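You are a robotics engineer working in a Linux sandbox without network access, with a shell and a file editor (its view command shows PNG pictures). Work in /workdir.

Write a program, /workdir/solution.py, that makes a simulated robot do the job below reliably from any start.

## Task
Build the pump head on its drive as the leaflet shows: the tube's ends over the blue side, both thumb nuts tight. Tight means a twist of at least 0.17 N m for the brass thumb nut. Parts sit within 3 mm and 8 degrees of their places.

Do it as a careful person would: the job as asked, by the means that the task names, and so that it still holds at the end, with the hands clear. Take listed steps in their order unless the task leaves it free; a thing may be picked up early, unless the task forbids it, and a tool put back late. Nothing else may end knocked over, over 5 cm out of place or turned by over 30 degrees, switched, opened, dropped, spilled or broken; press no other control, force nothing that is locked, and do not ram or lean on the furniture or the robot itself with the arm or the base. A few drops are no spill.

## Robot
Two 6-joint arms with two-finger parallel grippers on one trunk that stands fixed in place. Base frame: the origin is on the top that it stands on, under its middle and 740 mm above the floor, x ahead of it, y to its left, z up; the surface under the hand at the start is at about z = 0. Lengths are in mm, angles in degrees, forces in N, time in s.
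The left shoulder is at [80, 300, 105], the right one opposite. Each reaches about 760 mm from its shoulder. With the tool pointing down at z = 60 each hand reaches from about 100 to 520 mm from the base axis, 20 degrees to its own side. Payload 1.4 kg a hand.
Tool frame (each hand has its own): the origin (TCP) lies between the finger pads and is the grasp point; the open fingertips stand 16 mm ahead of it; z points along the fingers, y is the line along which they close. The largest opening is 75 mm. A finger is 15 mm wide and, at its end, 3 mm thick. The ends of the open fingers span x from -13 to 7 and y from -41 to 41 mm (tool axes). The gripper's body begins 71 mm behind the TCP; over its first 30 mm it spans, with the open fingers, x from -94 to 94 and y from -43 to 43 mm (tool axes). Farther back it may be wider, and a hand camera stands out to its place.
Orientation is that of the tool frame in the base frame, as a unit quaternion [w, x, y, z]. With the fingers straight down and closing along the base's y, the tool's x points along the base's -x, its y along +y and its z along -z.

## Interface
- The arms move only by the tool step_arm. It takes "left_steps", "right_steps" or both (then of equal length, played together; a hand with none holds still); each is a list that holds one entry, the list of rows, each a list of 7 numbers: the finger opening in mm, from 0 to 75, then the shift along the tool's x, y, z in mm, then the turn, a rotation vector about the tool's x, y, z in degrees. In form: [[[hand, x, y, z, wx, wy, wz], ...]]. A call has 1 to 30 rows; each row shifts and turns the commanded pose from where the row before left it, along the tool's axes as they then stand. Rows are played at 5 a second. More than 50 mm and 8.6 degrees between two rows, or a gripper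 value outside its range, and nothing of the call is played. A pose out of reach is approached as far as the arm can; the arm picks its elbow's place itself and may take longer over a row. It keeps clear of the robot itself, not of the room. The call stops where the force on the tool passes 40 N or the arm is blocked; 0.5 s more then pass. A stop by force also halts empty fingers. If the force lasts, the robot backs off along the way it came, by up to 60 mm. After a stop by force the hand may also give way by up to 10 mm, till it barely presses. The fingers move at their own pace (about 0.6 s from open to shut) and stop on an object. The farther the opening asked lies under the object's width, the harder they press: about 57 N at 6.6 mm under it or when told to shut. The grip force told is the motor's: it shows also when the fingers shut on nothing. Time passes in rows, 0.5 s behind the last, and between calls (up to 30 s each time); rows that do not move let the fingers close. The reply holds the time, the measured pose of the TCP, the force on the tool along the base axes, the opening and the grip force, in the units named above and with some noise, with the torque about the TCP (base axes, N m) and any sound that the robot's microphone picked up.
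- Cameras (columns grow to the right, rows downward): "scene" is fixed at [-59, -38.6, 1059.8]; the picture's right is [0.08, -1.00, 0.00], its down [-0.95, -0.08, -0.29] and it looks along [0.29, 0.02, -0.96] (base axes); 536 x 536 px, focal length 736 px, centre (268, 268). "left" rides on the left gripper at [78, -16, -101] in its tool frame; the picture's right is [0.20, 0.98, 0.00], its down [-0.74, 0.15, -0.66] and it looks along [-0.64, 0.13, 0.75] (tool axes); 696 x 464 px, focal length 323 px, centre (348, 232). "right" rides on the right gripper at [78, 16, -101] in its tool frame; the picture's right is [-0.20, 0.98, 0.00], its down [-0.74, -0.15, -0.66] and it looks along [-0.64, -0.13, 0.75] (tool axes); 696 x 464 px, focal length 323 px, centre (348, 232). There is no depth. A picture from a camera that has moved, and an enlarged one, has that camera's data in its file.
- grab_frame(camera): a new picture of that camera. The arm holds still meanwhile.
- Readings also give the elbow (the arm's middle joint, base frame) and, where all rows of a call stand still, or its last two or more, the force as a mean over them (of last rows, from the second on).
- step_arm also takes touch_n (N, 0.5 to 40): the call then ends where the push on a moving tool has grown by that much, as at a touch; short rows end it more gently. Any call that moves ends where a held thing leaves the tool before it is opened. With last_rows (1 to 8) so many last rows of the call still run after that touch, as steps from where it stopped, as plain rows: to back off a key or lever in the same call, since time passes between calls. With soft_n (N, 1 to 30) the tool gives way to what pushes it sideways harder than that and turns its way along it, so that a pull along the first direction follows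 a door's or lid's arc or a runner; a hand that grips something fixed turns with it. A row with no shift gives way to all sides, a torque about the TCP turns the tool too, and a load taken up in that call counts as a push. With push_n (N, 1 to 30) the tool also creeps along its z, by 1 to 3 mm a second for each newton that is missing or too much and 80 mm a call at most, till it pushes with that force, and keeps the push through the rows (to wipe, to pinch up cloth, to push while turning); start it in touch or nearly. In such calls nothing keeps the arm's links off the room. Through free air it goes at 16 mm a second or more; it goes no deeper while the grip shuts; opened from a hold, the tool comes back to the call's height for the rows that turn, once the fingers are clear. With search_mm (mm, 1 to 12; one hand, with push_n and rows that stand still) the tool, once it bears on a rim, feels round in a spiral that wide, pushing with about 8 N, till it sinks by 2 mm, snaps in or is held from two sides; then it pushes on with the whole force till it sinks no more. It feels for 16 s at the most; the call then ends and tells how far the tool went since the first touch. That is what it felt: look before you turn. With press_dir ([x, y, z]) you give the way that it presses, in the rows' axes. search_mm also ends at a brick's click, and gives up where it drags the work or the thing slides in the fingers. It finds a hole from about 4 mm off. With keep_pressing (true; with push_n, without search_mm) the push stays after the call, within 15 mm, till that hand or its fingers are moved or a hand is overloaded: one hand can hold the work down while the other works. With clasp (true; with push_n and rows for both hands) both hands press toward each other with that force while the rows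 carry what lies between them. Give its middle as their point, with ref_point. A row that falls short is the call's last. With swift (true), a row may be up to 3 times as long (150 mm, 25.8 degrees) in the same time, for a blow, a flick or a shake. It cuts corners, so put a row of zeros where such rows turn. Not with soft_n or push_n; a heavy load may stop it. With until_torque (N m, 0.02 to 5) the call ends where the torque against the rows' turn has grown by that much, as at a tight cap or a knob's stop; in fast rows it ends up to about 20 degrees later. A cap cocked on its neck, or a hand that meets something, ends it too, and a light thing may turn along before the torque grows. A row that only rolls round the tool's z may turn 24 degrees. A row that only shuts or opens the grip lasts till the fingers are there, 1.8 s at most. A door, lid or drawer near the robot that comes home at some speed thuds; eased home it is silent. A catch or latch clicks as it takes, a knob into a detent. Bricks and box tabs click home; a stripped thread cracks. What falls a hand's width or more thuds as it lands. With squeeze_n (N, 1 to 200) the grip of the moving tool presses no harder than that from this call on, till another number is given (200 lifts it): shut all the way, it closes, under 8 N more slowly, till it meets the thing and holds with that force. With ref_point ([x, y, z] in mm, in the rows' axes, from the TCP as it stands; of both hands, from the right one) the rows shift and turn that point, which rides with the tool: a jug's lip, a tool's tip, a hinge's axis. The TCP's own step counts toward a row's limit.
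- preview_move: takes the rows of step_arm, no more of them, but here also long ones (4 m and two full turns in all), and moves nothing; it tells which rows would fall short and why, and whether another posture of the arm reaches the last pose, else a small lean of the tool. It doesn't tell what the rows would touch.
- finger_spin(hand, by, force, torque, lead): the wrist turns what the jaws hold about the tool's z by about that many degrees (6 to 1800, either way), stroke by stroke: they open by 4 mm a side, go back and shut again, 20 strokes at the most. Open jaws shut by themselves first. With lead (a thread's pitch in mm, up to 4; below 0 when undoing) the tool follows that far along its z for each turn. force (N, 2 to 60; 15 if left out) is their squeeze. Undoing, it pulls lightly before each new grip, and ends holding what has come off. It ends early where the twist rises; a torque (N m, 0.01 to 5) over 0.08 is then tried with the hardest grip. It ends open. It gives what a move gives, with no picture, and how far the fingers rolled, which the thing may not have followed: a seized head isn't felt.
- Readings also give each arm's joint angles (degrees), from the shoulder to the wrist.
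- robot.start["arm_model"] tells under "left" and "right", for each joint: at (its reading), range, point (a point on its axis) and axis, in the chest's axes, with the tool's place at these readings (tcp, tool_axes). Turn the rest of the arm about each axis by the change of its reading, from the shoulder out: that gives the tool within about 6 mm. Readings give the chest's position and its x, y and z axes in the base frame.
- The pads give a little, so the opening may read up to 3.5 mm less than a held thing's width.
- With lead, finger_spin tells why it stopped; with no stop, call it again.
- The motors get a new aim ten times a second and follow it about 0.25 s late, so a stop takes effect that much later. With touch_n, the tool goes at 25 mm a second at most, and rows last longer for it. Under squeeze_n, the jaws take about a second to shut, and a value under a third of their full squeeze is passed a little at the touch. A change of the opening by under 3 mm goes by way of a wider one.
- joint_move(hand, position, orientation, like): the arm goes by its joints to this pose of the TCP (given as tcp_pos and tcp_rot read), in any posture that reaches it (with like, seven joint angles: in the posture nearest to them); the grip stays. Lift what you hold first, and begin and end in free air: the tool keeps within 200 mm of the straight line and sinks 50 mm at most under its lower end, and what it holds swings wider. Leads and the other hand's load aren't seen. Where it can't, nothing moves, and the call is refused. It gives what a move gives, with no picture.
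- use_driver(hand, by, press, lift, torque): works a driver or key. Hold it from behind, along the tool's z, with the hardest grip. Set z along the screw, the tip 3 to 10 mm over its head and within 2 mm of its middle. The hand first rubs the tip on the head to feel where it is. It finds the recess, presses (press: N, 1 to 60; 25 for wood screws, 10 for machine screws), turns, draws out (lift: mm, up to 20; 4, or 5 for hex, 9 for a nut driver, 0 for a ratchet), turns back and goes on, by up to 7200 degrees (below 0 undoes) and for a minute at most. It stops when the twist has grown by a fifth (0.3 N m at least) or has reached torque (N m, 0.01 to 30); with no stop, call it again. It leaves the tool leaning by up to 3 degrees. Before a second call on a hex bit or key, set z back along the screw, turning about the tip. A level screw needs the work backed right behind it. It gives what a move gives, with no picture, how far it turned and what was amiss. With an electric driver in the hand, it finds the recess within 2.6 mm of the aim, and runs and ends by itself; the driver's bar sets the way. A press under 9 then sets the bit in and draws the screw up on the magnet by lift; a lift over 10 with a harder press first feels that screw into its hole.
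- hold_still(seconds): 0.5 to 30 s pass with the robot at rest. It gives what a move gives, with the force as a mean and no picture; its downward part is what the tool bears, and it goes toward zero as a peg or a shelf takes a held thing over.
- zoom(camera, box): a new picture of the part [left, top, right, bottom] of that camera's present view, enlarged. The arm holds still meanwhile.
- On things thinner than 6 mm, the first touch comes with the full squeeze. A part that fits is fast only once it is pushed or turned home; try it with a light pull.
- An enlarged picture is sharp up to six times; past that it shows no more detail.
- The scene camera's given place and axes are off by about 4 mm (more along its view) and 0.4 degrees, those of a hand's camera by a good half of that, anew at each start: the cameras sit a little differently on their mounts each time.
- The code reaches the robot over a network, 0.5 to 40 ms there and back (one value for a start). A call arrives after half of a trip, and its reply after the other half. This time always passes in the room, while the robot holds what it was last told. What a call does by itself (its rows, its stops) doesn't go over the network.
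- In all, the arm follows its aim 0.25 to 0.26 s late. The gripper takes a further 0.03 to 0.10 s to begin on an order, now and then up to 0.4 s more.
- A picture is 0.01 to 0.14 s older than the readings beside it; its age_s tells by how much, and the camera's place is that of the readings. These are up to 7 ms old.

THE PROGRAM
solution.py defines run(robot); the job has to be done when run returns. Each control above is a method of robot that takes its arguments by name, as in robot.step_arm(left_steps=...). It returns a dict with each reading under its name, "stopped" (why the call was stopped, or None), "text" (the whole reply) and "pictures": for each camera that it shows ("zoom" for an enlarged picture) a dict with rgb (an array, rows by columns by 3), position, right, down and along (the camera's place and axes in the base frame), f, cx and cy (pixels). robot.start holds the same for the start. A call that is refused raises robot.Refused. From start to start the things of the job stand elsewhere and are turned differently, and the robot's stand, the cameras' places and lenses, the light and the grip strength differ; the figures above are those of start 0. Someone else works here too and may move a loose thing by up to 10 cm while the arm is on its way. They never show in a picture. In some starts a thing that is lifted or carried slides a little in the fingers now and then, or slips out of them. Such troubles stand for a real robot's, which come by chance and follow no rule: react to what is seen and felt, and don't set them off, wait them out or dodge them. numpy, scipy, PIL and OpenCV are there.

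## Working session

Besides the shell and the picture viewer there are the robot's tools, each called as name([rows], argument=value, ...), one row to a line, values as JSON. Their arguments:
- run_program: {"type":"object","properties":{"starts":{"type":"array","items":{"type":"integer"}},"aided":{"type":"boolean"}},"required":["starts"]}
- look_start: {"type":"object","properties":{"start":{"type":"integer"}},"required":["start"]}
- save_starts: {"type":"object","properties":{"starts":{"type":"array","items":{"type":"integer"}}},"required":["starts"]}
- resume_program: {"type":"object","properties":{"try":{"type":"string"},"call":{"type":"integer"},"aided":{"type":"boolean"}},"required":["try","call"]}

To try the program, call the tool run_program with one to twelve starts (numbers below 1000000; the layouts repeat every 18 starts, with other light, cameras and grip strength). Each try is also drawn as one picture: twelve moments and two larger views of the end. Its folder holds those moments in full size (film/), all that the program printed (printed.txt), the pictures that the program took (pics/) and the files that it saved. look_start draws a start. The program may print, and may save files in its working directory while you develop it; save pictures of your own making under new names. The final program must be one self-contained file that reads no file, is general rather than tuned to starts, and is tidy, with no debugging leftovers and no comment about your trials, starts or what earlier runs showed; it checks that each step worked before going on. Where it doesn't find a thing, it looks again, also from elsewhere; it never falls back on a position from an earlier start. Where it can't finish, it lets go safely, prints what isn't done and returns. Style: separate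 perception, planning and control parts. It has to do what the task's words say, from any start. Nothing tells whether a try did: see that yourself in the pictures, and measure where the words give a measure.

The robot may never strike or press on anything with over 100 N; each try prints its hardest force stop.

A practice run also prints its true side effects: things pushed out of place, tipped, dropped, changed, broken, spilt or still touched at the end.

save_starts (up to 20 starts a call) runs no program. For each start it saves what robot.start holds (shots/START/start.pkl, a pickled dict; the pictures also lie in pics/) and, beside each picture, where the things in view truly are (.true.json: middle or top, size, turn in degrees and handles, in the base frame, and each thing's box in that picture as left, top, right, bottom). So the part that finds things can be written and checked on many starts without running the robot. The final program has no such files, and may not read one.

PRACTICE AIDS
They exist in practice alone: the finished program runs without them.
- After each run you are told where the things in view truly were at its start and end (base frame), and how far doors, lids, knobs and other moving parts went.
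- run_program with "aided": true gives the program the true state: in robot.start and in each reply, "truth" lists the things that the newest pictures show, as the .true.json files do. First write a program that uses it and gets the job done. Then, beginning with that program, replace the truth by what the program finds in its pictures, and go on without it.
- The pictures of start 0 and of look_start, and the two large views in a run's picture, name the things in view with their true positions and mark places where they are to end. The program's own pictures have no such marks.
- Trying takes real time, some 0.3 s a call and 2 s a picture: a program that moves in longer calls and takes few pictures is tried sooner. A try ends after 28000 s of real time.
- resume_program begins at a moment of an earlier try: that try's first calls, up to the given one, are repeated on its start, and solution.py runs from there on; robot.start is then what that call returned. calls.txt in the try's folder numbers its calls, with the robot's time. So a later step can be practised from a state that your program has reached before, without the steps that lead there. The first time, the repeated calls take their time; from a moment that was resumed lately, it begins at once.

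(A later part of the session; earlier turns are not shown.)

run_program(starts=[12])

```text
start 12: the program ran to its end; ended at 2 s after 10 calls; force stops 0; side effects: none; picture: runs/003_start12/film.png
truly, at the start (base frame, mm): spare pump drive middle [391.0, 39.0, 53.0], turned 23.0 degrees; pump rotor middle [314.0, 424.0, 20.0], turned 96.0 degrees; pump roller middle [406.0, 184.0, 8.0], turned 101.0 degrees; pump roller middle [135.0, 207.0, 8.0], turned -8.0 degrees; pump roller middle [180.0, 147.0, 8.0], turned -111.0 degrees; roller keeper disc middle [367.0, 269.0, 18.0], turned -110.0 degrees; tube track middle [194.0, -212.0, 22.0], turned 177.0 degrees; pump head cover middle [182.0, 45.0, 12.0], turned 104.0 degrees; brass thumb nut middle [264.0, 158.0, 8.0], turned -67.0 degrees; brass thumb nut middle [204.0, -352.0, 8.0], turned 54.0 degrees; rotor parts board middle [335.0, 317.0, 8.0], turned -90.0 degrees; pump housing board middle [319.0, -191.0, 8.0], turned -94.0 degrees; white spill cloth middle [339.0, 558.0, 18.0], its own corners [[412.0, 577.0, 3.0], [294.0, 517.0, 3.0], [215.0, 623.0, 3.0], [455.0, 621.0, 3.0]], 45% lying open; yellow spill cloth middle [526.0, 534.0, 21.0], its own corners [[548.0, 569.0, 3.0], [513.0, 638.0, 14.0], [442.0, 504.0, 3.0], [577.0, 412.0, 3.0]], 36% lying open; pump leaflet middle [624.0, 97.0, 133.0], turned -91.0 degrees
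truly, at the end (base frame, mm): spare pump drive middle [391.0, 39.0, 53.0], turned 23.0 degrees; pump rotor middle [314.0, 424.0, 20.0], turned 96.0 degrees; pump roller middle [406.0, 184.0, 8.0], turned 101.0 degrees; pump roller middle [135.0, 207.0, 8.0], turned -8.0 degrees; pump roller middle [180.0, 147.0, 8.0], turned -111.0 degrees; roller keeper disc middle [367.0, 269.0, 18.0], turned -110.0 degrees; tube track middle [194.0, -212.0, 22.0], turned 177.0 degrees; pump head cover middle [182.0, 45.0, 12.0], turned 104.0 degrees; brass thumb nut middle [264.0, 158.0, 8.0], turned -67.0 degrees; brass thumb nut middle [204.0, -352.0, 8.0], turned 54.0 degrees; rotor parts board middle [335.0, 317.0, 8.0], turned -90.0 degrees; pump housing board middle [319.0, -191.0, 8.0], turned -94.0 degrees; white spill cloth middle [339.0, 558.0, 18.0], its own corners [[412.0, 577.0, 3.0], [294.0, 517.0, 3.0], [215.0, 623.0, 3.0], [455.0, 621.0, 3.0]], 45% lying open; yellow spill cloth middle [526.0, 534.0, 21.0], its own corners [[548.0, 569.0, 3.0], [513.0, 638.0, 14.0], [442.0, 504.0, 3.0], [577.0, 412.0, 3.0]], 36% lying open; pump leaflet middle [624.0, 97.0, 133.0], turned -91.0 degrees
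(536, 536, 3) 2393.2 548.4 1105.0 dict_keys(['stopped', 'text', '4.12 times; it has an f, cx and cy of its own', 'pictures'])
(536, 536, 3) 2393.2 53.6 1105.0 dict_keys(['stopped', 'text', '4.12 times; it has an f, cx and cy of its own', 'pictures'])
(536, 536, 3) 2393.2 548.4 898.8 dict_keys(['stopped', 'text', '4.12 times; it has an f, cx and cy of its own', 'pictures'])
(536, 536, 3) 2828.3 87.7 1013.5 dict_keys(['stopped', 'text', '4.87 times; it has an f, cx and cy of its own', 'pictures'])
(536, 536, 3) 3111.1 193.0 578.9 dict_keys(['stopped', 'text', '5.36 times; it has an f, cx and cy of its own', 'pictures'])
(536, 536, 3) 3456.8 -637.2 -11.9 dict_keys(['stopped', 'text', '5.96 times; it has an f, cx and cy of its own', 'pictures'])
(536, 536, 3) 3456.8 226.3 -41.7 dict_keys(['stopped', 'text', '5.96 times; it has an f, cx and cy of its own', 'pictures'])
(536, 536, 3) 4444.4 1095.0 597.3 dict_keys(['stopped', 'text', '7.66 times; it has an f, cx and cy of its own', 'pictures'])
(536, 536, 3) 3888.9 656.6 53.6 dict_keys(['stopped', 'text', '6.70 times; it has an f, cx and cy of its own', 'pictures'])
6.70 times; it has an f, cx and cy of its own
dict_keys(['stopped', 'text', 'taken', 'pictures']) taken
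```

```bash
cd /workdir; ls -R runs/003_start12; cat runs/003_start12/calls.txt; python3 -c "
import numpy as np
from PIL import Image
ims=[np.array(Image.open(f'runs/003_start12/z{i}.png')) for i in range(9)]
Image.fromarray(np.vstack([np.hstack(ims[:2]),np.hstack(ims[2:4])])).save('tmp/a.png')
Image.fromarray(np.vstack([np.hstack(ims[4:6]),np.hstack(ims[6:8])])).save('tmp/b.png')
"
```

```text
runs/003_start12:
calls.txt
film
film.png
pics
printed.txt
solution.py
z0.png
z1.png
z2.png
z3.png
z4.png
z5.png
z6.png
z7.png
z8.png

runs/003_start12/film:
00_0s.png
01_0s.png
02_0s.png
03_0s.png
04_0s.png
05_0s.png
06_2s.png
07_2s.png
08_2s.png
09_2s.png
10_2s.png
11_2s.png

runs/003_start12/pics:
000_left.json
000_left.png
000_right.json
000_right.png
000_scene.json
000_scene.png
001_zoom.json
001_zoom.png
002_zoom.json
002_zoom.png
003_zoom.json
003_zoom.png
004_zoom.json
004_zoom.png
005_zoom.json
005_zoom.png
006_zoom.json
006_zoom.png
007_zoom.json
007_zoom.png
008_zoom.json
008_zoom.png
009_zoom.json
009_zoom.png
010_left.json
010_left.png
1 0.0 s zoom
2 0.2 s zoom
3 0.4 s zoom
4 0.6 s zoom
5 0.8 s zoom
6 0.9 s zoom
7 1.1 s zoom
8 1.3 s zoom
9 1.5 s zoom
10 1.7 s grab_frame
```

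View /workdir/tmp/a.png

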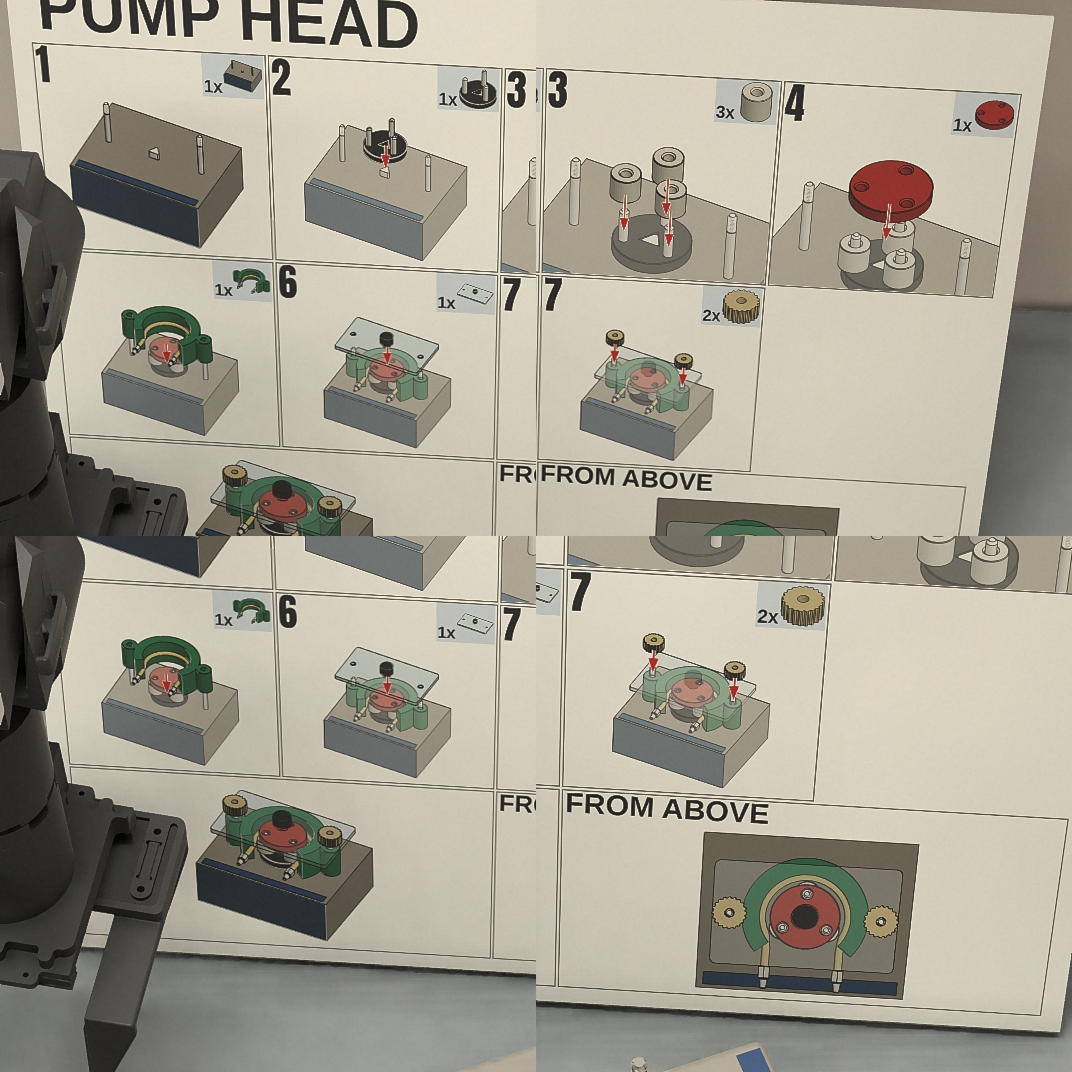

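View /workdir/tmp/b.png

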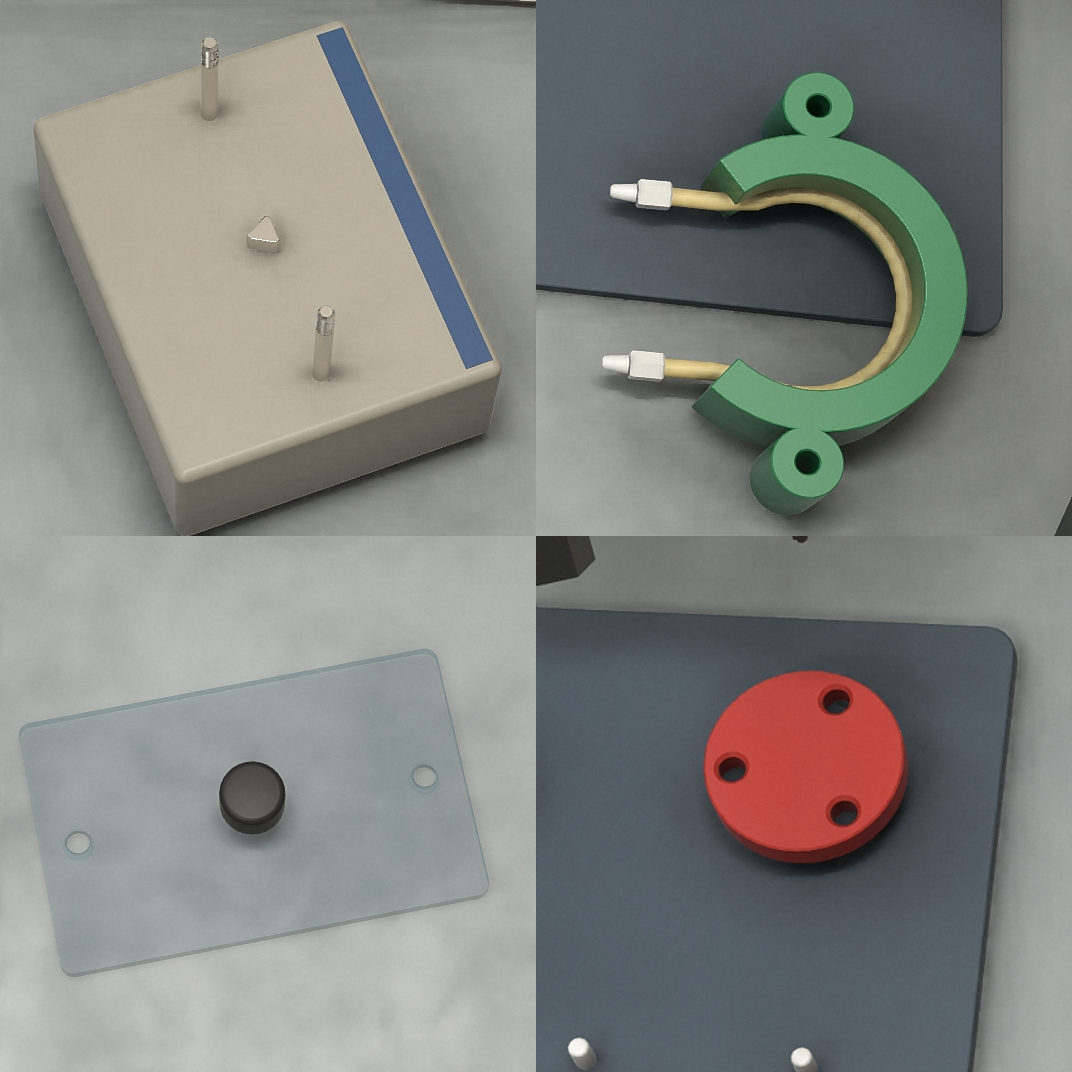

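look_start(start=3)

```text
time: 0.0
left_tcp_pos: [396.2, 295.7, 112.3]
left_tcp_rot: [-0.009, -0.001, 1.0, -0.003]
left_wrist_force: [0.3, -0.3, -0.5]
left_ft_torque: [0.01, -0.04, 0.01]
left_grip_width: 75.0
left_grasp_force: 0.0
left_joint angles: [0.5, 25.3, 0.0, 76.6, 79.2, 89.7, 0.6]
left_elbow: [193.0, 299.0, 343.9]
right_tcp_pos: [397.1, -295.8, 118.9]
right_tcp_rot: [-0.017, 0.001, 1.0, 0.003]
right_wrist_force: [0.3, 0.3, 0.1]
right_ft_torque: [0.0, -0.01, 0.0]
right_grip_width: 75.0
right_grasp_force: 0.1
right_joint angles: [0.4, 26.4, 0.0, 73.7, 81.8, 89.6, 0.5]
right_elbow: [196.9, -299.1, 341.1]
chest position: [-0.0, 0.2, 105.0]
chest axes: [[1.0, 0.0, 0.0], [0.0, 1.0, 0.0], [0.0, 0.0, 1.0]]
pictures: runs/004_start3/pics/000_scene.png, runs/004_start3/pics/000_right.png, runs/004_start3/pics/000_left.png
```

```bash
cd /workdir; python3 - <<'E'
import json,pickle,numpy as np
S={}
for s in range(18):
    for c in ['scene','left','right']:
        for t in json.load(open(f'shots/{s}/pics/000_{c}.true.json'))['things']:
            S.setdefault(t['name'],set()).add((tuple(t.get('size',())),tuple(sorted(t.keys()))))
for k,v in S.items():
    print(k,set(a for a,b in v), set(b for a,b in v))
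for s in range(18):
    d=pickle.load(open(f'shots/{s}/start.pkl','rb'))
    print(s,[(c,p['f'],p['cx'],p['cy'],p['rgb'].shape) for c,p in d['pictures'].items()])
E
```

```text
spare pump drive {(150.0, 120.0, 106.0)} {('box', 'centre', 'foot_top_z', 'name', 'size', 'tilt', 'yaw'), ('centre', 'foot_top_z', 'name', 'size', 'tilt', 'yaw')}
pump rotor {(50.0, 50.0, 31.0)} {('box', 'centre', 'foot_top_z', 'name', 'size', 'tilt', 'yaw'), ('centre', 'foot_top_z', 'name', 'size', 'tilt', 'yaw')}
pump roller {(18.0, 19.0, 16.0)} {('box', 'centre', 'foot_top_z', 'name', 'size', 'tilt', 'yaw'), ('centre', 'foot_top_z', 'name', 'size', 'tilt', 'yaw')}
roller keeper disc {(50.0, 50.0, 8.0)} {('box', 'centre', 'foot_top_z', 'name', 'size', 'tilt', 'yaw'), ('centre', 'foot_top_z', 'name', 'size', 'tilt', 'yaw')}
tube track {(127.0, 103.0, 34.0)} {('box', 'centre', 'foot_top_z', 'name', 'size', 'tilt', 'yaw'), ('centre', 'foot_top_z', 'name', 'size', 'tilt', 'yaw')}
pump head cover {(132.0, 80.0, 23.0)} {('box', 'centre', 'foot_top_z', 'name', 'size', 'tilt', 'yaw'), ('centre', 'foot_top_z', 'name', 'size', 'tilt', 'yaw')}
brass thumb nut {(25.0, 25.0, 15.0)} {('box', 'centre', 'foot_top_z', 'name', 'size', 'tilt', 'yaw'), ('centre', 'foot_top_z', 'name', 'size', 'tilt', 'yaw')}
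rotor parts board {(190.0, 160.0, 15.0)} {('box', 'centre', 'foot_top_z', 'name', 'size', 'tilt', 'yaw'), ('centre', 'foot_top_z', 'name', 'size', 'tilt', 'yaw')}
pump housing board {(200.0, 250.0, 16.0)} {('box', 'centre', 'foot_top_z', 'name', 'size', 'tilt', 'yaw'), ('centre', 'foot_top_z', 'name', 'size', 'tilt', 'yaw')}
yellow spill cloth {()} {('box', 'centre', 'corners', 'lies_open', 'name', 'own_corners', 'top_z'), ('centre', 'corners', 'lies_open', 'name', 'own_corners', 'top_z')}
white spill cloth {()} {('box', 'centre', 'corners', 'lies_open', 'name', 'own_corners', 'top_z'), ('centre', 'corners', 'lies_open', 'name', 'own_corners', 'top_z')}
pump leaflet {(420.0, 193.0, 265.0)} {('box', 'centre', 'foot_top_z', 'name', 'size', 'tilt', 'yaw')}
folded teal scrub top {(286.0, 372.0, 20.0)} {('box', 'centre', 'foot_top_z', 'name', 'size', 'tilt', 'yaw'), ('centre', 'foot_top_z', 'name', 'size', 'tilt', 'yaw')}
0 [('scene', 736.3, 268.0, 268.0, (536, 536, 3)), ('right', 322.9, 348.0, 232.0, (464, 696, 3)), ('left', 322.9, 348.0, 232.0, (464, 696, 3))]
1 [('scene', 620.7, 268.0, 268.0, (536, 536, 3)), ('right', 322.9, 348.0, 232.0, (464, 696, 3)), ('left', 322.9, 348.0, 232.0, (464, 696, 3))]
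2 [('scene', 655.0, 268.0, 268.0, (536, 536, 3)), ('right', 322.9, 348.0, 232.0, (464, 696, 3)), ('left', 322.9, 348.0, 232.0, (464, 696, 3))]
3 [('scene', 572.4, 268.0, 268.0, (536, 536, 3)), ('right', 322.9, 348.0, 232.0, (464, 696, 3)), ('left', 322.9, 348.0, 232.0, (464, 696, 3))]
4 [('scene', 435.2, 268.0, 268.0, (536, 536, 3)), ('right', 322.9, 348.0, 232.0, (464, 696, 3)), ('left', 322.9, 348.0, 232.0, (464, 696, 3))]
5 [('scene', 564.0, 268.0, 268.0, (536, 536, 3)), ('right', 322.9, 348.0, 232.0, (464, 696, 3)), ('left', 322.9, 348.0, 232.0, (464, 696, 3))]
6 [('scene', 641.6, 268.0, 268.0, (536, 536, 3)), ('right', 322.9, 348.0, 232.0, (464, 696, 3)), ('left', 322.9, 348.0, 232.0, (464, 696, 3))]
7 [('scene', 574.1, 268.0, 268.0, (536, 536, 3)), ('right', 322.9, 348.0, 232.0, (464, 696, 3)), ('left', 322.9, 348.0, 232.0, (464, 696, 3))]
8 [('scene', 577.5, 268.0, 268.0, (536, 536, 3)), ('right', 322.9, 348.0, 232.0, (464, 696, 3)), ('left', 322.9, 348.0, 232.0, (464, 696, 3))]
9 [('scene', 727.6, 268.0, 268.0, (536, 536, 3)), ('right', 322.9, 348.0, 232.0, (464, 696, 3)), ('left', 322.9, 348.0, 232.0, (464, 696, 3))]
10 [('scene', 736.3, 268.0, 268.0, (536, 536, 3)), ('right', 322.9, 348.0, 232.0, (464, 696, 3)), ('left', 322.9, 348.0, 232.0, (464, 696, 3))]
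11 [('scene', 736.3, 268.0, 268.0, (536, 536, 3)), ('right', 322.9, 348.0, 232.0, (464, 696, 3)), ('left', 322.9, 348.0, 232.0, (464, 696, 3))]
12 [('scene', 580.4, 268.0, 268.0, (536, 536, 3)), ('right', 322.9, 348.0, 232.0, (464, 696, 3)), ('left', 322.9, 348.0, 232.0, (464, 696, 3))]
13 [('scene', 736.3, 268.0, 268.0, (536, 536, 3)), ('right', 322.9, 348.0, 232.0, (464, 696, 3)), ('left', 322.9, 348.0, 232.0, (464, 696, 3))]
14 [('scene', 637.3, 268.0, 268.0, (536, 536, 3)), ('right', 322.9, 348.0, 232.0, (464, 696, 3)), ('left', 322.9, 348.0, 232.0, (464, 696, 3))]
15 [('scene', 585.7, 268.0, 268.0, (536, 536, 3)), ('right', 322.9, 348.0, 232.0, (464, 696, 3)), ('left', 322.9, 348.0, 232.0, (464, 696, 3))]
16 [('scene', 584.0, 268.0, 268.0, (536, 536, 3)), ('right', 322.9, 348.0, 232.0, (464, 696, 3)), ('left', 322.9, 348.0, 232.0, (464, 696, 3))]
17 [('scene', 659.1, 268.0, 268.0, (536, 536, 3)), ('right', 322.9, 348.0, 232.0, (464, 696, 3)), ('left', 322.9, 348.0, 232.0, (464, 696, 3))]
```

View /workdir/runs/004_start3/pics/000_scene.png

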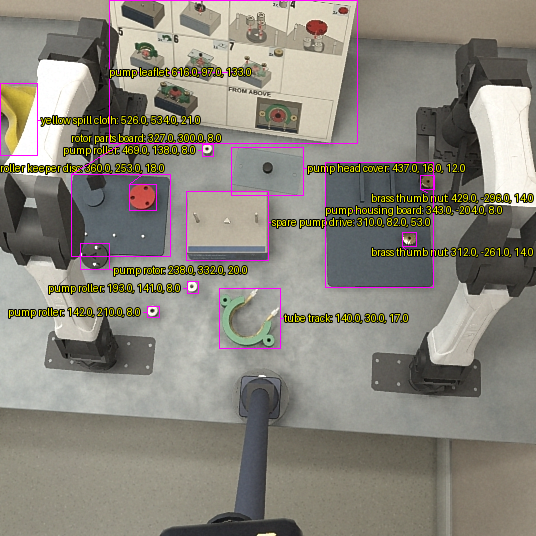

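```bash
cd /workdir; cat > tmp/kin.py <<'E'
import pickle,numpy as np
from scipy.spatial.transform import Rotation as Rot
d=pickle.load(open('shots/0/start.pkl','rb'))
m=d['arm_model']['left']
at=np.array(m['at']);P=np.array(m['point']);A=np.array(m['axis'])
def fk(q,full=False):
    R=np.eye(3);t=np.zeros(3);pts=[];axs=[]
    for i in range(7):
        if i==2: continue
        a=R@A[i];p=R@P[i]+t
        pts.append(p+[0,0,105]);axs.append(a)
        Ri=Rot.from_rotvec(a/np.linalg.norm(a)*np.radians(q[i]-at[i])).as_matrix()
        R=Ri@R;t=Ri@(t-p)+p
    Rt=R@np.array(m['tool_axes']).T;pt=R@np.array(m['tcp'])+t+[0,0,105]
    return (pt,Rt,pts,axs) if full else (pt,Rt)
np.set_printoptions(precision=2,suppress=True)
p,R,pts,axs=fk([0,0,0,90,90,90,0],True)
print(p,R);print(np.array(pts));print(np.array(axs))
from scipy.optimize import least_squares
for z in [10,60,100,130,160,200,250]:
    row=[]
    for r in [100,130,160,200,250,300,350,400,450,480,500,520,540]:
        def f(x):
            p,R=fk([0,x[0],0,x[1],180-x[0]-x[1],90,0]);return [p[0]-60-r,p[2]-z]
        s=least_squares(f,[25,76])
        row.append(f"{r}:{s.x[0]:.0f},{s.x[1]:.0f},{180-s.x.sum():.0f}" + ('!' if s.cost>1e-3 else ''))
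    print(z,' '.join(row))
E
python3 tmp/kin.py
```

```text
[280.93 299.96 188.73] [[-1. -0. -0.]
 [ 0.  1.  0.]
 [ 0.  0. -1.]]
[[ 60.   300.    64.1 ]
 [ 80.   299.97 105.  ]
 [ 80.01 300.02 369.  ]
 [325.01 299.93 429.01]
 [364.54 299.95 355.  ]
 [324.98 300.   319.7 ]]
[[ 0.  0. -1.]
 [ 0.  1.  0.]
 [ 0.  1.  0.]
 [ 0.  1.  0.]
 [ 1. -0. -0.]
 [ 0. -0.  1.]]
10 100:-25,150,54 130:-16,145,51 160:-9,140,49 200:0,132,48 250:11,120,49 300:21,107,52 350:31,92,57 400:42,73,65 450:57,46,77 480:74,14,92! 500:75,14,92! 520:75,14,91! 540:76,14,91!
60 100:-28,141,68 130:-21,136,64 160:-13,131,62 200:-4,124,61 250:7,112,61 300:17,100,63 350:28,84,68 400:41,64,75 450:61,27,92 480:69,14,97! 500:70,14,97! 520:70,14,96! 540:71,14,95!
100 100:-29,132,77 130:-22,128,74 160:-15,123,72 200:-6,116,70 250:5,105,70 300:16,92,72 350:27,76,76 400:41,54,85 450:64,14,103! 480:65,14,101! 500:66,14,100! 520:67,14,100! 540:67,14,99!
130 100:-28,125,84 130:-22,121,81 160:-15,116,79 200:-6,109,77 250:5,99,77 300:16,85,79 350:28,68,84 400:44,42,94 450:61,14,105! 480:62,14,104! 500:63,14,103! 520:64,14,102! 540:65,14,101!
160 100:-27,117,90 130:-21,113,87 160:-14,109,85 200:-6,102,84 250:5,91,84 300:17,78,86 350:30,59,91 400:55,14,111! 450:58,14,108! 480:60,14,107! 500:61,14,106! 520:62,14,105! 540:62,14,104!
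200 100:-25,106,98 130:-18,103,96 160:-12,98,94 200:-4,91,93 250:7,80,93 300:19,65,96 350:35,40,104 400:52,14,115! 450:55,14,112! 480:56,14,110! 500:57,14,109! 520:58,14,108! 540:59,14,107!
250 100:-19,91,109 130:-14,87,107 160:-8,82,106 200:1,74,105 250:12,61,107 300:28,39,113 350:44,14,122! 400:48,14,118! 450:51,14,115! 480:53,14,114! 500:54,14,113! 520:55,14,112! 540:56,14,111!
```

```bash
cd /workdir; cat > solution.py <<'E'
import numpy as np, time
from scipy.spatial.transform import Rotation as Rot
def show(tag,r,h='left'):
    q=r[h+'_tcp_rot'];R=Rot.from_quat([q[1],q[2],q[3],q[0]])
    e=(R*Rot.from_quat([0,1,0,0]).inv()).as_rotvec(degrees=True)
    print(tag,r['time'],r[h+'_tcp_pos'],np.round(e,2),r[h+'_wrist_force'],r[h+'_ft_torque'],r[h+'_grip_width'],r['stopped'],list(r.get('pictures',{})),round(time.time()-T0,1))
def run(robot):
    global T0
    T0=time.time()
    show('s',robot.start)
    r=robot.step_arm(left_steps=[[[75,0,0,0,0,0,0]]]);show('0',r);print(r['text']);print(r.keys())
    r=robot.step_arm(left_steps=[[[75,0,0,0,0,0,0]]]);show('0',r)
    r=robot.step_arm(left_steps=[[[75,0,0,-20,0,0,0]]]);show('up20',r)
    r=robot.hold_still(seconds=1);show('hold',r)
    for i in range(6):
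        r=robot.step_arm(left_steps=[[[75,1,0,0,0,0,0]]]);show('x+1',r)
    for i in range(6):
        r=robot.step_arm(left_steps=[[[75,-1,0,0,0,0,0]]]);show('x-1',r)
    for i in range(6):
        r=robot.step_arm(left_steps=[[[75,0,1,0,0,0,0]]]);show('y+1',r)
    for i in range(6):
        r=robot.step_arm(left_steps=[[[75,0,-1,0,0,0,0]]]);show('y-1',r)
    for i in range(4):
        r=robot.step_arm(left_steps=[[[75,0,0,2,0,0,0]]]);show('z+2',r)
    r=robot.step_arm(left_steps=[[[75,20,0,0,0,0,0]]*3]);show('x+60',r)
    r=robot.hold_still(seconds=1);show('hold',r)
    r=robot.step_arm(left_steps=[[[75,0,-30,0,0,0,0]]*3]);show('y-90',r)
    r=robot.hold_still(seconds=1);show('hold',r)
    r=robot.step_arm(left_steps=[[[0,0,0,0,0,0,0]]*5]);show('close',r)
    print(robot.preview_move(left_steps=[[[75,0,0,-200,0,0,0]]])['text'])
E
```

```text
(no output)
```

run_program(starts=[3])

```text
start 3: the program ran to its end; ended at 32 s after 38 calls; force stops 0; side effects: none; picture: runs/005_start3/film.png
truly, at the start (base frame, mm): spare pump drive middle [310.0, 82.0, 53.0], turned -86.0 degrees; pump rotor middle [238.0, 332.0, 20.0], turned 0.0 degrees; pump roller middle [193.0, 141.0, 8.0], turned -20.0 degrees; pump roller middle [469.0, 138.0, 8.0], turned -70.0 degrees; pump roller middle [142.0, 210.0, 8.0], turned -1.0 degrees; roller keeper disc middle [360.0, 253.0, 18.0], turned -108.0 degrees; tube track middle [140.0, 30.0, 17.0], turned 51.0 degrees; pump head cover middle [437.0, 16.0, 12.0], turned -96.0 degrees; brass thumb nut middle [429.0, -296.0, 14.0], turned -108.0 degrees; brass thumb nut middle [312.0, -261.0, 14.0], turned -132.0 degrees; rotor parts board middle [327.0, 300.0, 8.0], turned -88.0 degrees; pump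 housing board middle [343.0, -204.0, 8.0], turned -86.0 degrees; white spill cloth middle [339.0, 558.0, 18.0], its own corners [[412.0, 577.0, 3.0], [294.0, 517.0, 3.0], [215.0, 623.0, 3.0], [455.0, 621.0, 3.0]], 45% lying open; yellow spill cloth middle [526.0, 534.0, 21.0], its own corners [[548.0, 569.0, 3.0], [513.0, 638.0, 14.0], [442.0, 504.0, 3.0], [577.0, 412.0, 3.0]], 36% lying open; pump leaflet middle [616.0, 97.0, 133.0], turned -94.0 degrees
truly, at the end (base frame, mm): spare pump drive middle [310.0, 82.0, 53.0], turned -86.0 degrees; pump rotor middle [238.0, 332.0, 20.0], turned 0.0 degrees; pump roller middle [193.0, 141.0, 8.0], turned -20.0 degrees; pump roller middle [469.0, 138.0, 8.0], turned -70.0 degrees; pump roller middle [142.0, 210.0, 8.0], turned -1.0 degrees; roller keeper disc middle [360.0, 253.0, 18.0], turned -108.0 degrees; tube track middle [140.0, 30.0, 17.0], turned 51.0 degrees; pump head cover middle [437.0, 16.0, 12.0], turned -96.0 degrees; brass thumb nut middle [429.0, -296.0, 14.0], turned -108.0 degrees; brass thumb nut middle [312.0, -261.0, 14.0], turned -132.0 degrees; rotor parts board middle [327.0, 300.0, 8.0], turned -88.0 degrees; pump housing board middle [343.0, -204.0, 8.0], turned -86.0 degrees; pump leaflet middle [616.0, 97.0, 133.0], turned -94.0 degrees; white spill cloth middle [339.0, 558.0, 18.0], its own corners [[412.0, 577.0, 3.0], [294.0, 517.0, 3.0], [215.0, 623.0, 3.0], [455.0, 621.0, 3.0]], 45% lying open; yellow spill cloth middle [526.0, 534.0, 21.0], its own corners [[548.0, 569.0, 3.0], [513.0, 638.0, 14.0], [442.0, 504.0, 3.0], [577.0, 412.0, 3.0]], 36% lying open
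2.6] [-0.34  0.92  0.11] [-2.0, 0.5, -1.4] [-0.01, -0.03, 0.01] 75.0 None [] 17.1
y+1 13.3 [395.6, 296.0, 132.7] [-0.34  0.92  0.11] [-1.0, -0.7, -0.6] [0.04, -0.01, 0.02] 75.0 None [] 17.9
y+1 14.1 [395.7, 296.3, 133.2] [-0.34  0.92  0.11] [-3.0, -1.4, -0.8] [0.02, 0.0, -0.02] 75.0 None [] 18.8
y+1 14.8 [395.8, 296.3, 133.1] [-0.34  0.8   0.11] [-2.3, -0.5, -0.9] [0.0, -0.02, -0.01] 75.0 None [] 19.6
y+1 15.6 [395.5, 297.5, 133.0] [-0.34  0.92  0.11] [-0.4, 0.3, -0.5] [-0.02, -0.02, 0.01] 75.0 None [] 20.6
y+1 16.3 [395.6, 298.9, 133.1] [-0.34  0.92  0.11] [-3.2, -0.3, -1.7] [-0.02, 0.0, 0.01] 75.0 None [] 22.1
y+1 17.0 [395.9, 299.0, 133.1] [-0.34  0.8   0.11] [-1.0, 0.0, -0.4] [0.04, 0.0, 0.0] 75.0 None [] 23.2
y-1 17.8 [395.9, 299.0, 133.1] [-0.34  0.8   0.11] [-0.9, -0.3, -0.9] [-0.01, -0.01, 0.03] 75.0 None [] 24.0
y-1 18.5 [395.9, 298.8, 133.1] [-0.34  0.8   0.11] [-2.0, -0.7, -0.2] [-0.02, 0.01, 0.0] 75.0 None [] 24.8
y-1 19.2 [395.9, 298.5, 133.1] [-0.34  0.8   0.11] [-1.7, -0.2, -0.6] [-0.03, -0.02, 0.02] 75.0 None [] 25.6
y-1 20.0 [395.8, 298.0, 133.3] [-0.34  0.8   0.  ] [-1.7, 0.4, -0.4] [-0.01, -0.01, 0.0] 75.0 None [] 26.5
y-1 20.7 [395.8, 297.6, 133.4] [-0.34  0.8   0.  ] [-3.0, 0.5, -0.8] [0.01, 0.01, 0.02] 75.0 None [] 27.4
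y-1 21.4 [395.7, 297.2, 134.0] [-0.34  0.8   0.  ] [-1.9, 0.5, -1.3] [0.06, -0.04, 0.01] 75.0 None [] 29.0
z+2 22.2 [396.1, 297.1, 133.9] [-0.34  0.69  0.  ] [0.0, 0.2, -0.8] [-0.02, 0.01, -0.01] 75.0 None [] 29.9
z+2 22.9 [396.7, 296.9, 132.7] [-0.34  0.57  0.  ] [0.9, 0.2, 0.6] [0.03, -0.02, -0.04] 75.0 None [] 30.8
z+2 23.7 [396.6, 297.6, 130.3] [-0.34  0.69  0.11] [2.4, -0.3, 1.8] [0.05, 0.04, -0.05] 75.0 None [] 31.6
z+2 24.4 [396.6, 296.8, 128.2] [-0.34  0.8   0.  ] [-2.1, 0.7, -0.4] [0.02, 0.03, -0.02] 75.0 None [] 32.5
x+60 25.5 [337.9, 296.1, 125.1] [-0.34  1.72  0.  ] [2.5, 0.1, 0.7] [0.0, 0.03, -0.03] 75.0 None [] 33.8
hold 27.1 [337.8, 296.1, 125.0] [-0.34  1.72  0.  ] [1.6, -0.1, 0.7] [0.03, 0.0, -0.03] 75.0 None [] 35.4
y-90 28.2 [337.3, 208.3, 128.0] [-0.46  0.92  0.  ] [-4.3, 0.9, -2.1] [-0.03, 0.04, -0.05] 75.0 None [] 37.6
hold 29.7 [337.5, 208.1, 128.0] [-0.34  0.8  -0.11] [-1.2, 1.2, -1.9] [-0.02, -0.01, -0.02] 75.0 None [] 39.5
close 31.7 [337.0, 208.2, 127.5] [-0.34  1.15  0.  ] [-1.2, 1.0, -1.4] [0.01, 0.0, 0.0] 0.0 None [] 41.8
left hand would fall short: row 1 (row 1: joint 4 at its end (1 is at the shoulder); short by 161.0 mm and 0.0 degrees; no clear posture reaches the last pose from here)
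```

```bash
cd /workdir; head -42 runs/005_start3/printed.txt | cut -c1-200; ls runs/005_start3/pics; python3 - <<'E'
import pickle,numpy as np,json
# how near is the drive to each arm
for s in range(18):
    seen={}
    for c in ['scene','left','right']:
        for t in json.load(open(f'shots/{s}/pics/000_{c}.true.json'))['things']:
            seen[(t['name'],tuple(t['centre']))]=t
    dr=[t for (n,c),t in seen.items() if 'drive' in n][0]
    r=lambda t:(int(np.hypot(t['centre'][0]-60,t['centre'][1]-300)),int(np.hypot(t['centre'][0]-60,t['centre'][1]+300)))
    print(s,'drive',r(dr),' '.join(n.split()[-1]+str(r(t)).replace(' ','') for (n,c),t in sorted(seen.items()) if n.split()[-1] in('rotor','roller','disc','track','cover','nut')))
E
```

```text
s 0.0 [396.2, 295.7, 112.3] [-0.34  1.03  0.11] [0.3, -0.3, -0.5] [0.01, -0.04, 0.01] 75.0 None ['scene', 'right', 'left'] 0.0
0 0.8 [396.2, 295.4, 112.3] [-0.34  1.03  0.  ] [0.0, 0.2, -0.2] [-0.01, -0.02, -0.03] 75.0 None [] 0.9
time: 0.8
left_tcp_pos: [396.2, 295.4, 112.3]
left_tcp_rot: [-0.009, 0.0, 1.0, -0.003]
left_wrist_force: [0.0, 0.2, -0.2]
left_mean force: [-0.09, -0.19, 0.18]
left_ft_torque: [-0.01, -0.02, -0.03]
left_grip_width: 75.0
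left_grasp_force: 0.1
left_joint angles: [0.6, 25.3, 0.0, 76.6, 79.2, 89.7, 0.6]
left_elbow: [193.0, 299.0, 343.9]
right_tcp_pos: [397.1, -295.6, 118.9]
right_tcp_rot: [-0.017, 0.001, 1.0, 0.003]
right_wrist_force: [0.5, 0.5, 0.7]
right_mean force: [0.03, -0.2, 0.07]
right_ft_torque: [0.0, 0.0, -0.01]
right_grip_width: 75.0
right_grasp_force: 0.0
right_joint angles: [0.5, 26.4, 0.0, 73.7, 81.8, 89.5, 0.5]
right_elbow: [196.9, -299.1, 341.1]
left joints allow a turn about the tool's z of: [120.0, -120.0]
chest position: [-0.0, 0.2, 105.0]
chest axes: [[1.0, 0.0, 0.0], [0.0, 1.0, 0.0], [0.0, 0.0, 1.0]]
dict_keys(['stopped', 'text', 'time', 'left_tcp_pos', 'left_tcp_rot', 'left_wrist_force', 'left_mean force', 'left_ft_torque', 'left_grip_width', 'left_grasp_force', 'left_joint angles', 'left_elbow',
0 1.5 [396.2, 295.4, 112.3] [-0.34  1.03  0.  ] [-1.2, 0.5, -0.1] [-0.01, 0.0, -0.02] 75.0 None [] 1.8
up20 2.2 [393.8, 295.5, 129.0] [-0.34  1.49  0.11] [-2.9, -0.4, -2.1] [0.04, -0.04, 0.02] 75.0 None [] 2.7
hold 3.8 [394.1, 295.4, 129.1] [-0.34  1.38  0.11] [0.0, 0.3, -1.0] [0.0, -0.02, 0.03] 75.0 None [] 4.5
x+1 4.5 [394.1, 295.4, 129.1] [-0.34  1.38  0.11] [-1.7, 0.3, -1.7] [0.01, -0.03, 0.01] 75.0 None [] 5.4
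x+1 5.2 [394.1, 295.2, 129.2] [-0.23  1.38  0.  ] [-1.0, -0.5, -0.4] [0.02, -0.01, 0.05] 75.0 None [] 6.4
x+1 6.0 [394.1, 295.2, 129.2] [-0.23  1.38  0.  ] [-0.4, 0.5, -1.7] [-0.02, -0.03, -0.02] 75.0 None [] 8.1
x+1 6.7 [394.2, 295.6, 129.3] [-0.34  1.26  0.11] [-0.5, 0.1, -0.6] [0.03, -0.03, 0.02] 75.0 None [] 8.9
x+1 7.4 [394.2, 295.3, 129.1] [-0.23  1.26  0.  ] [2.1, 0.2, 1.4] [-0.03, 0.01, 0.01] 75.0 None [] 9.9
x+1 8.2 [393.3, 295.9, 128.9] [-0.34  1.38  0.11] [3.4, 0.1, 1.4] [0.01, 0.0, 0.03] 75.0 None [] 10.8
x-1 8.9 [393.3, 295.5, 128.9] [-0.34  1.49  0.11] [2.3, -0.6, 1.0] [-0.01, 0.0, -0.02] 75.0 None [] 11.7
x-1 9.7 [392.7, 295.5, 129.2] [-0.34  1.6   0.  ] [-0.4, -0.3, -1.1] [-0.02, -0.02, 0.0] 75.0 None [] 12.9
x-1 10.4 [392.9, 295.4, 129.1] [-0.34  1.6   0.  ] [-0.6, 0.3, -0.2] [0.01, 0.03, -0.01] 75.0 None [] 14.0
x-1 11.1 [394.5, 295.8, 131.4] [-0.34  1.15  0.11] [-1.4, 0.3, -0.3] [0.03, -0.01, 0.01] 75.0 None [] 15.5
x-1 11.9 [394.5, 295.8, 131.4] [-0.34  1.15  0.11] [-1.2, -0.8, -0.9] [0.0, -0.01, -0.02] 75.0 None [] 16.3
x-1 12.6 [395.4, 295.6, 132.6] [-0.34  0.92  0.11] [-2.0, 0.5, -1.4] [-0.01, -0.03, 0.01] 75.0 None [] 17.1
y+1 13.3 [395.6, 296.0, 132.7] [-0.34  0.92  0.11] [-1.0, -0.7, -0.6] [0.04, -0.01, 0.02] 75.0 None [] 17.9
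y+1 14.1 [395.7, 296.3, 133.2] [-0.34  0.92  0.11] [-3.0, -1.4, -0.8] [0.02, 0.0, -0.02] 75.0 None [] 18.8
000_left.json
000_left.png
000_right.json
000_right.png
000_scene.json
000_scene.png
0 drive (300, 406) nut(498,416) nut(681,407) cover(615,285) roller(266,339) roller(413,522) roller(357,666) rotor(130,593) disc(272,587) track(473,204)
1 drive (391, 331) nut(505,110) nut(752,209) cover(711,338) roller(390,232) roller(278,346) roller(490,425) rotor(95,568) disc(298,522) track(598,170)
2 drive (321, 529) nut(639,265) nut(592,289) cover(374,372) roller(157,503) roller(337,660) roller(354,710) rotor(148,706) disc(257,670) track(424,194)
3 drive (331, 456) nut(615,255) nut(700,369) cover(472,491) roller(121,516) roller(207,460) roller(439,599) rotor(180,656) disc(303,629) track(281,339)
4 drive (453, 205) nut(625,118) nut(486,353) cover(841,375) roller(250,350) roller(546,304) roller(426,632) rotor(274,391) disc(371,455) track(834,235)
5 drive (334, 437) nut(485,128) nut(686,232) cover(670,386) roller(162,465) roller(311,349) rotor(141,573) disc(312,641) track(526,255)
6 drive (222, 420) nut(301,545) nut(381,478) cover(672,160) roller(169,533) roller(432,553) roller(393,674) rotor(414,751) disc(291,649) track(581,249)
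7 drive (297, 553) nut(416,206) nut(485,486) cover(597,449) roller(119,680) roller(189,759) roller(411,644) rotor(157,512) disc(314,736) track(563,239)
8 drive (491, 285) nut(537,104) nut(445,431) cover(749,370) roller(152,462) roller(406,389) roller(402,584) rotor(208,457) disc(318,496) track(827,250)
9 drive (373, 317) nut(441,410) cover(756,385) roller(408,452) roller(528,454) roller(462,537) rotor(142,601) disc(317,542) track(782,226)
10 drive (441, 532) nut(344,348) nut(505,294) cover(707,161) roller(215,385) roller(285,446) roller(476,380) rotor(267,691) disc(301,601) track(391,221)
11 drive (341, 335) nut(749,291) nut(556,411) cover(728,186) roller(223,619) roller(374,468) roller(457,544) rotor(354,700) disc(350,557) track(536,222)
12 drive (421, 473) nut(667,153) nut(248,501) cover(282,365) roller(119,512) roller(194,462) roller(364,594) rotor(282,767) disc(308,646) track(529,160)
13 drive (311, 510) nut(168,449) nut(460,544) cover(530,390) roller(159,674) roller(319,660) roller(392,687) rotor(142,533) disc(314,736) track(378,267)
14 drive (504, 306) nut(819,222) nut(648,427) cover(823,404) roller(138,464) roller(459,184) roller(386,568) rotor(496,502) disc(373,462) track(736,239)
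15 drive (355, 308) nut(414,444) nut(492,410) cover(756,339) roller(240,437) roller(313,679) roller(321,730) rotor(442,536) disc(333,560) track(629,207)
16 drive (552, 314) nut(405,259) nut(762,304) cover(867,428) roller(405,207) roller(262,369) roller(458,648) rotor(500,517) disc(384,480) track(803,236)
17 drive (544, 192) nut(699,294) nut(581,326) cover(760,162) roller(383,217) roller(439,162) roller(419,209) rotor(271,508) disc(380,409) track(812,343)
```

```bash
mkdir -p /workdir/src /workdir/exp; cd /workdir; cat > src/a_geom.py <<'E'
import math

import cv2
import numpy as np
from scipy.spatial.transform import Rotation

HANDS = ("left", "right")
UP = np.array([0.0, 0.0, 1.0])


def unit(v):
    v = np.asarray(v, float)
    return v / np.maximum(np.linalg.norm(v, axis=-1, keepdims=True), 1e-12)


def wrap(angle, period=360.0):
    return (angle + period / 2) % period - period / 2


def rot(vector_deg):
    return cv2.Rodrigues(np.radians(np.asarray(vector_deg, float)))[0]


def rotvec(matrix):
    return Rotation.from_matrix(matrix[:3, :3]).as_rotvec(degrees=True)


def pose(position=(0, 0, 0), rotation=None, yaw=0.0):
    out = np.eye(4)
    out[:3, :3] = rot([0, 0, yaw]) if rotation is None else rotation
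    out[:3, 3] = position
    return out


def inv(frame):
    turn = frame[:3, :3].T
    return pose(-turn @ frame[:3, 3], turn)


def apply(frame, points):
    return np.asarray(points, float) @ frame[:3, :3].T + frame[:3, 3]


def shifted(frame, shift):
    return pose(frame[:3, 3] + shift, frame[:3, :3])


def yaw_of(frame):
    return math.degrees(math.atan2(frame[1, 0] - frame[0, 1], frame[0, 0] + frame[1, 1]))


def tilt_of(frame):
    return math.degrees(math.acos(np.clip(frame[2, 2], -1, 1)))


def tool_down(heading, lean=0.0):
    """Fingers down, the hand camera looking along the heading; a lean swings the fingertips that way."""
    return rot([0, 0, heading]) @ rot([0, 180 - lean, 0])


class Kinematics:
    """Closed-form kinematics of one arm, measured from the robot's own arm model."""

    def __init__(self, model, chest):
        keep = [0, 1, 3, 4, 5, 6]
        self.at = np.array(model["at"])[keep]
        self.limits = np.array(model["range"])[keep]
        self.points = np.array(model["point"])[keep] + chest
        self.axes = unit(np.array(model["axis"])[keep])
        u, _, vt = np.linalg.svd(np.array(model["tool_axes"]).T)
        self.tool = pose(np.array(model["tcp"]) + chest, u @ vt)
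        self.side = -np.sign(self.axes[0, 2])
        square = np.array([0, 0, 90, 90, 90, 0.0])
        tool, points, _ = self.chain(square)
        self.base = points[0, :2]
        self.shoulder = points[1] - [*self.base, 0]
        self.upper = points[2, 2] - points[1, 2]
        fore = points[3] - points[2]
        self.fore = math.hypot(fore[0], fore[2])
        self.crank = math.atan2(fore[0], fore[2])
        self.link = points[3, 2] - points[4, 2]
        self.wrist = apply(inv(tool), [points[5, 0], points[5, 1], points[4, 2]])

    def chain(self, joints):
        """Tool pose, and a point and direction for each joint's axis."""
        frame, points, axes = np.eye(4), [], []
        for point, axis, turn in zip(self.points, self.axes, joints - self.at):
            points.append(apply(frame, point))
            axes.append(frame[:3, :3] @ axis)
            matrix = rot(axis * turn)
            frame = frame @ pose(point - matrix @ point, matrix)
        return frame @ self.tool, np.array(points), np.array(axes)

    def forward(self, joints):
        return self.chain(joints)[0]

    def jacobian(self, joints):
        """Shift (mm) and turn (degrees) of the tool for one degree of each joint."""
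        tool, points, axes = self.chain(joints)
        return np.vstack([np.radians(np.cross(axes, tool[:3, 3] - points)).T, axes.T])

    def inverse(self, frames):
        """Joint angles for one pose or a stack of poses; not-a-number where it is too far."""
        x, z = frames[..., :3, 0], frames[..., :3, 2]
        wrist = frames[..., :3, :3] @ self.wrist + frames[..., :3, 3] - [*self.base, 0]
        azimuth = np.arctan2(wrist[..., 1], wrist[..., 0])
        c, s = np.cos(azimuth), np.sin(azimuth)
        out, across = np.stack([c, s, 0 * c], -1), np.stack([-s, c, 0 * c], -1)
        pitch = np.arctan2((z * out).sum(-1), z[..., 2]) % (2 * np.pi)
        swing = np.arcsin(np.clip((z * across).sum(-1), -1, 1))
        r = np.hypot(wrist[..., 0], wrist[..., 1]) - self.shoulder[0] - self.link * np.sin(pitch)
        h = wrist[..., 2] - self.shoulder[2] - self.link * np.cos(pitch)
        with np.errstate(invalid="ignore"):
            bend = np.arccos((r * r + h * h - self.upper ** 2 - self.fore ** 2) / (2 * self.upper * self.fore))
        lift = np.arctan2(r, h) - np.arctan2(self.fore * np.sin(bend), self.upper + self.fore * np.cos(bend))
        elbow = bend - self.crank + np.pi / 2
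        normal = out * np.cos(pitch)[..., None] - UP * np.sin(pitch)[..., None]
        roll = np.arctan2((np.cross(normal, x) * z).sum(-1), (normal * x).sum(-1))
        return np.degrees(np.stack([-self.side * azimuth, lift, elbow, pitch - lift - elbow,
                                    np.pi / 2 + self.side * swing, -self.side * roll], -1))

    def margin(self, joints):
        """Degrees to the nearest joint limit or to a stretched elbow; negative where out of reach."""
        low = np.maximum(self.limits[:, 0], [-150, -90, 24, -90, 0, -180])
        room = np.minimum(joints - low, self.limits[:, 1] - joints).min(-1)
        return np.nan_to_num(room, nan=-90.0)
E
cat > tmp/t.py <<'E'
exec(open('src/a_geom.py').read())
import pickle
d=pickle.load(open('shots/0/start.pkl','rb'))
np.set_printoptions(precision=2,suppress=True)
for h in HANDS:
    k=Kinematics(d['arm_model'][h],np.array(d['chest position']))
    print(k.side,k.base,k.shoulder,k.upper,k.fore,k.crank,k.link,k.wrist)
    for q in ([10,20,80,60,70,30],[-40,5,100,70,110,-100]):
        q=np.array(q,float);print(q,k.inverse(k.forward(q)),k.margin(q))
E
python3 tmp/t.py
cat > exp/e1.py <<'E'
import pickle
def quat(R):
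    q=Rotation.from_matrix(R).as_quat();return [float(q[3]),*map(float,q[:3])]
def proj(p,X):
    d=np.asarray(X,float)-p['position'];z=d@p['along']
    return np.array([p['cx']+p['f']*(d@p['right'])/z,p['cy']+p['f']*(d@p['down'])/z])
def run(robot):
    K={h:Kinematics(robot.start['arm_model'][h],np.array(robot.start['chest position'])) for h in HANDS}
    log=[]
    def go(h,p,head,lean=0):
        T=pose(p,tool_down(head,lean));q=K[h].inverse(T)
        print(h,p,head,lean,np.round(q,1),K[h].margin(q))
        try:
            r=robot.joint_move(hand=h,position=[float(x) for x in p],orientation=quat(T[:3,:3]),like=[float(x) for x in np.insert(q,2,0)])
        except robot.Refused as e:
            print('refused',e);return None
        print('   ',r['time'],r[h+'_tcp_pos'],np.round(np.delete(r[h+'_joint angles'],2)-q,2),r['stopped'])
        return r
    def shoot(h,name,r,X,half):
        if r is None: return
        p=robot.grab_frame(camera=h)['pictures'][h]
        u=proj(p,X);w=half*p['f']/np.linalg.norm(np.array(X)-p['position'])
        box=[max(0,u[0]-1.5*w),max(0,u[1]-w),min(696,u[0]+1.5*w),min(464,u[1]+w)]
        z=robot.zoom(camera=h,box=[int(b) for b in box])['pictures']['zoom']
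        log.append((name,h,{k:v for k,v in r.items() if k!='pictures'},p,z))
    h='left'
    r=go(h,[250,330,75],0);shoot(h,'rotor',r,[238,332,20],40)
    r=go(h,[360,253,70],0);shoot(h,'disc',r,[360,253,18],40)
    r=go(h,[193,151,60],-60);shoot(h,'roller',r,[193,141,8],25)
    r=go(h,[193,151,130],-60)
    r=go(h,[310,92,140],-40,5);shoot(h,'drive',r,[310,82,60],70)
    r=go(h,[310,92,140],-120,0);shoot(h,'drive2',r,[310,82,60],70)
    r=go(h,[310,92,140],40,0);shoot(h,'drive3',r,[310,82,60],70)
    r=go(h,[150,50,130],-60,0)
    r=go(h,[150,50,80],-60,0);shoot(h,'track',r,[140,30,17],65)
    r=go(h,[300,300,130],0,0)
    h='right'
    r=go(h,[312,-261,60],0);shoot(h,'nut',r,[312,-261,14],25)
    r=go(h,[312,-261,130],0)
    for h in HANDS:
      for w in (75,50,18,0):
        r=robot.step_arm(**{h+'_steps':[[[w,0,0,0,0,0,0]]*3]})
        p=robot.grab_frame(camera=h)['pictures'][h]
        log.append((f'grip{w}',h,{k:v for k,v in r.items() if k!='pictures'},p,p))
    pickle.dump(log,open('log.pkl','wb'))
E
cat src/a_geom.py exp/e1.py > solution.py
```

```text
1.0 [ 59.9 300.1] [ 20.    -0.03 105.  ] 264.0024571428905 252.24290335090816 1.3305880681003466 74.00905410001161 [ -44.03    0.04 -166.27]
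[10. 20. 80. 60. 70. 30.] [10.   20.   80.01 60.   70.   30.  ] 28.0
[ -40.    5.  100.   70.  110. -100.] [ -40.      5.    100.     70.01  110.01 -100.  ] 18.0
-1.0 [  59.9 -299.9] [ 20.     0.01 105.  ] 264.08532516673176 252.23317185122562 1.3307711465295484 73.99751741400377 [ -44.01   -0.03 -166.31]
[10. 20. 80. 60. 70. 30.] [10.   19.98 80.03 59.98 70.   30.  ] 28.0
[ -40.    5.  100.   70.  110. -100.] [ -40.      4.98  100.02   70.    110.   -100.  ] 18.0
```

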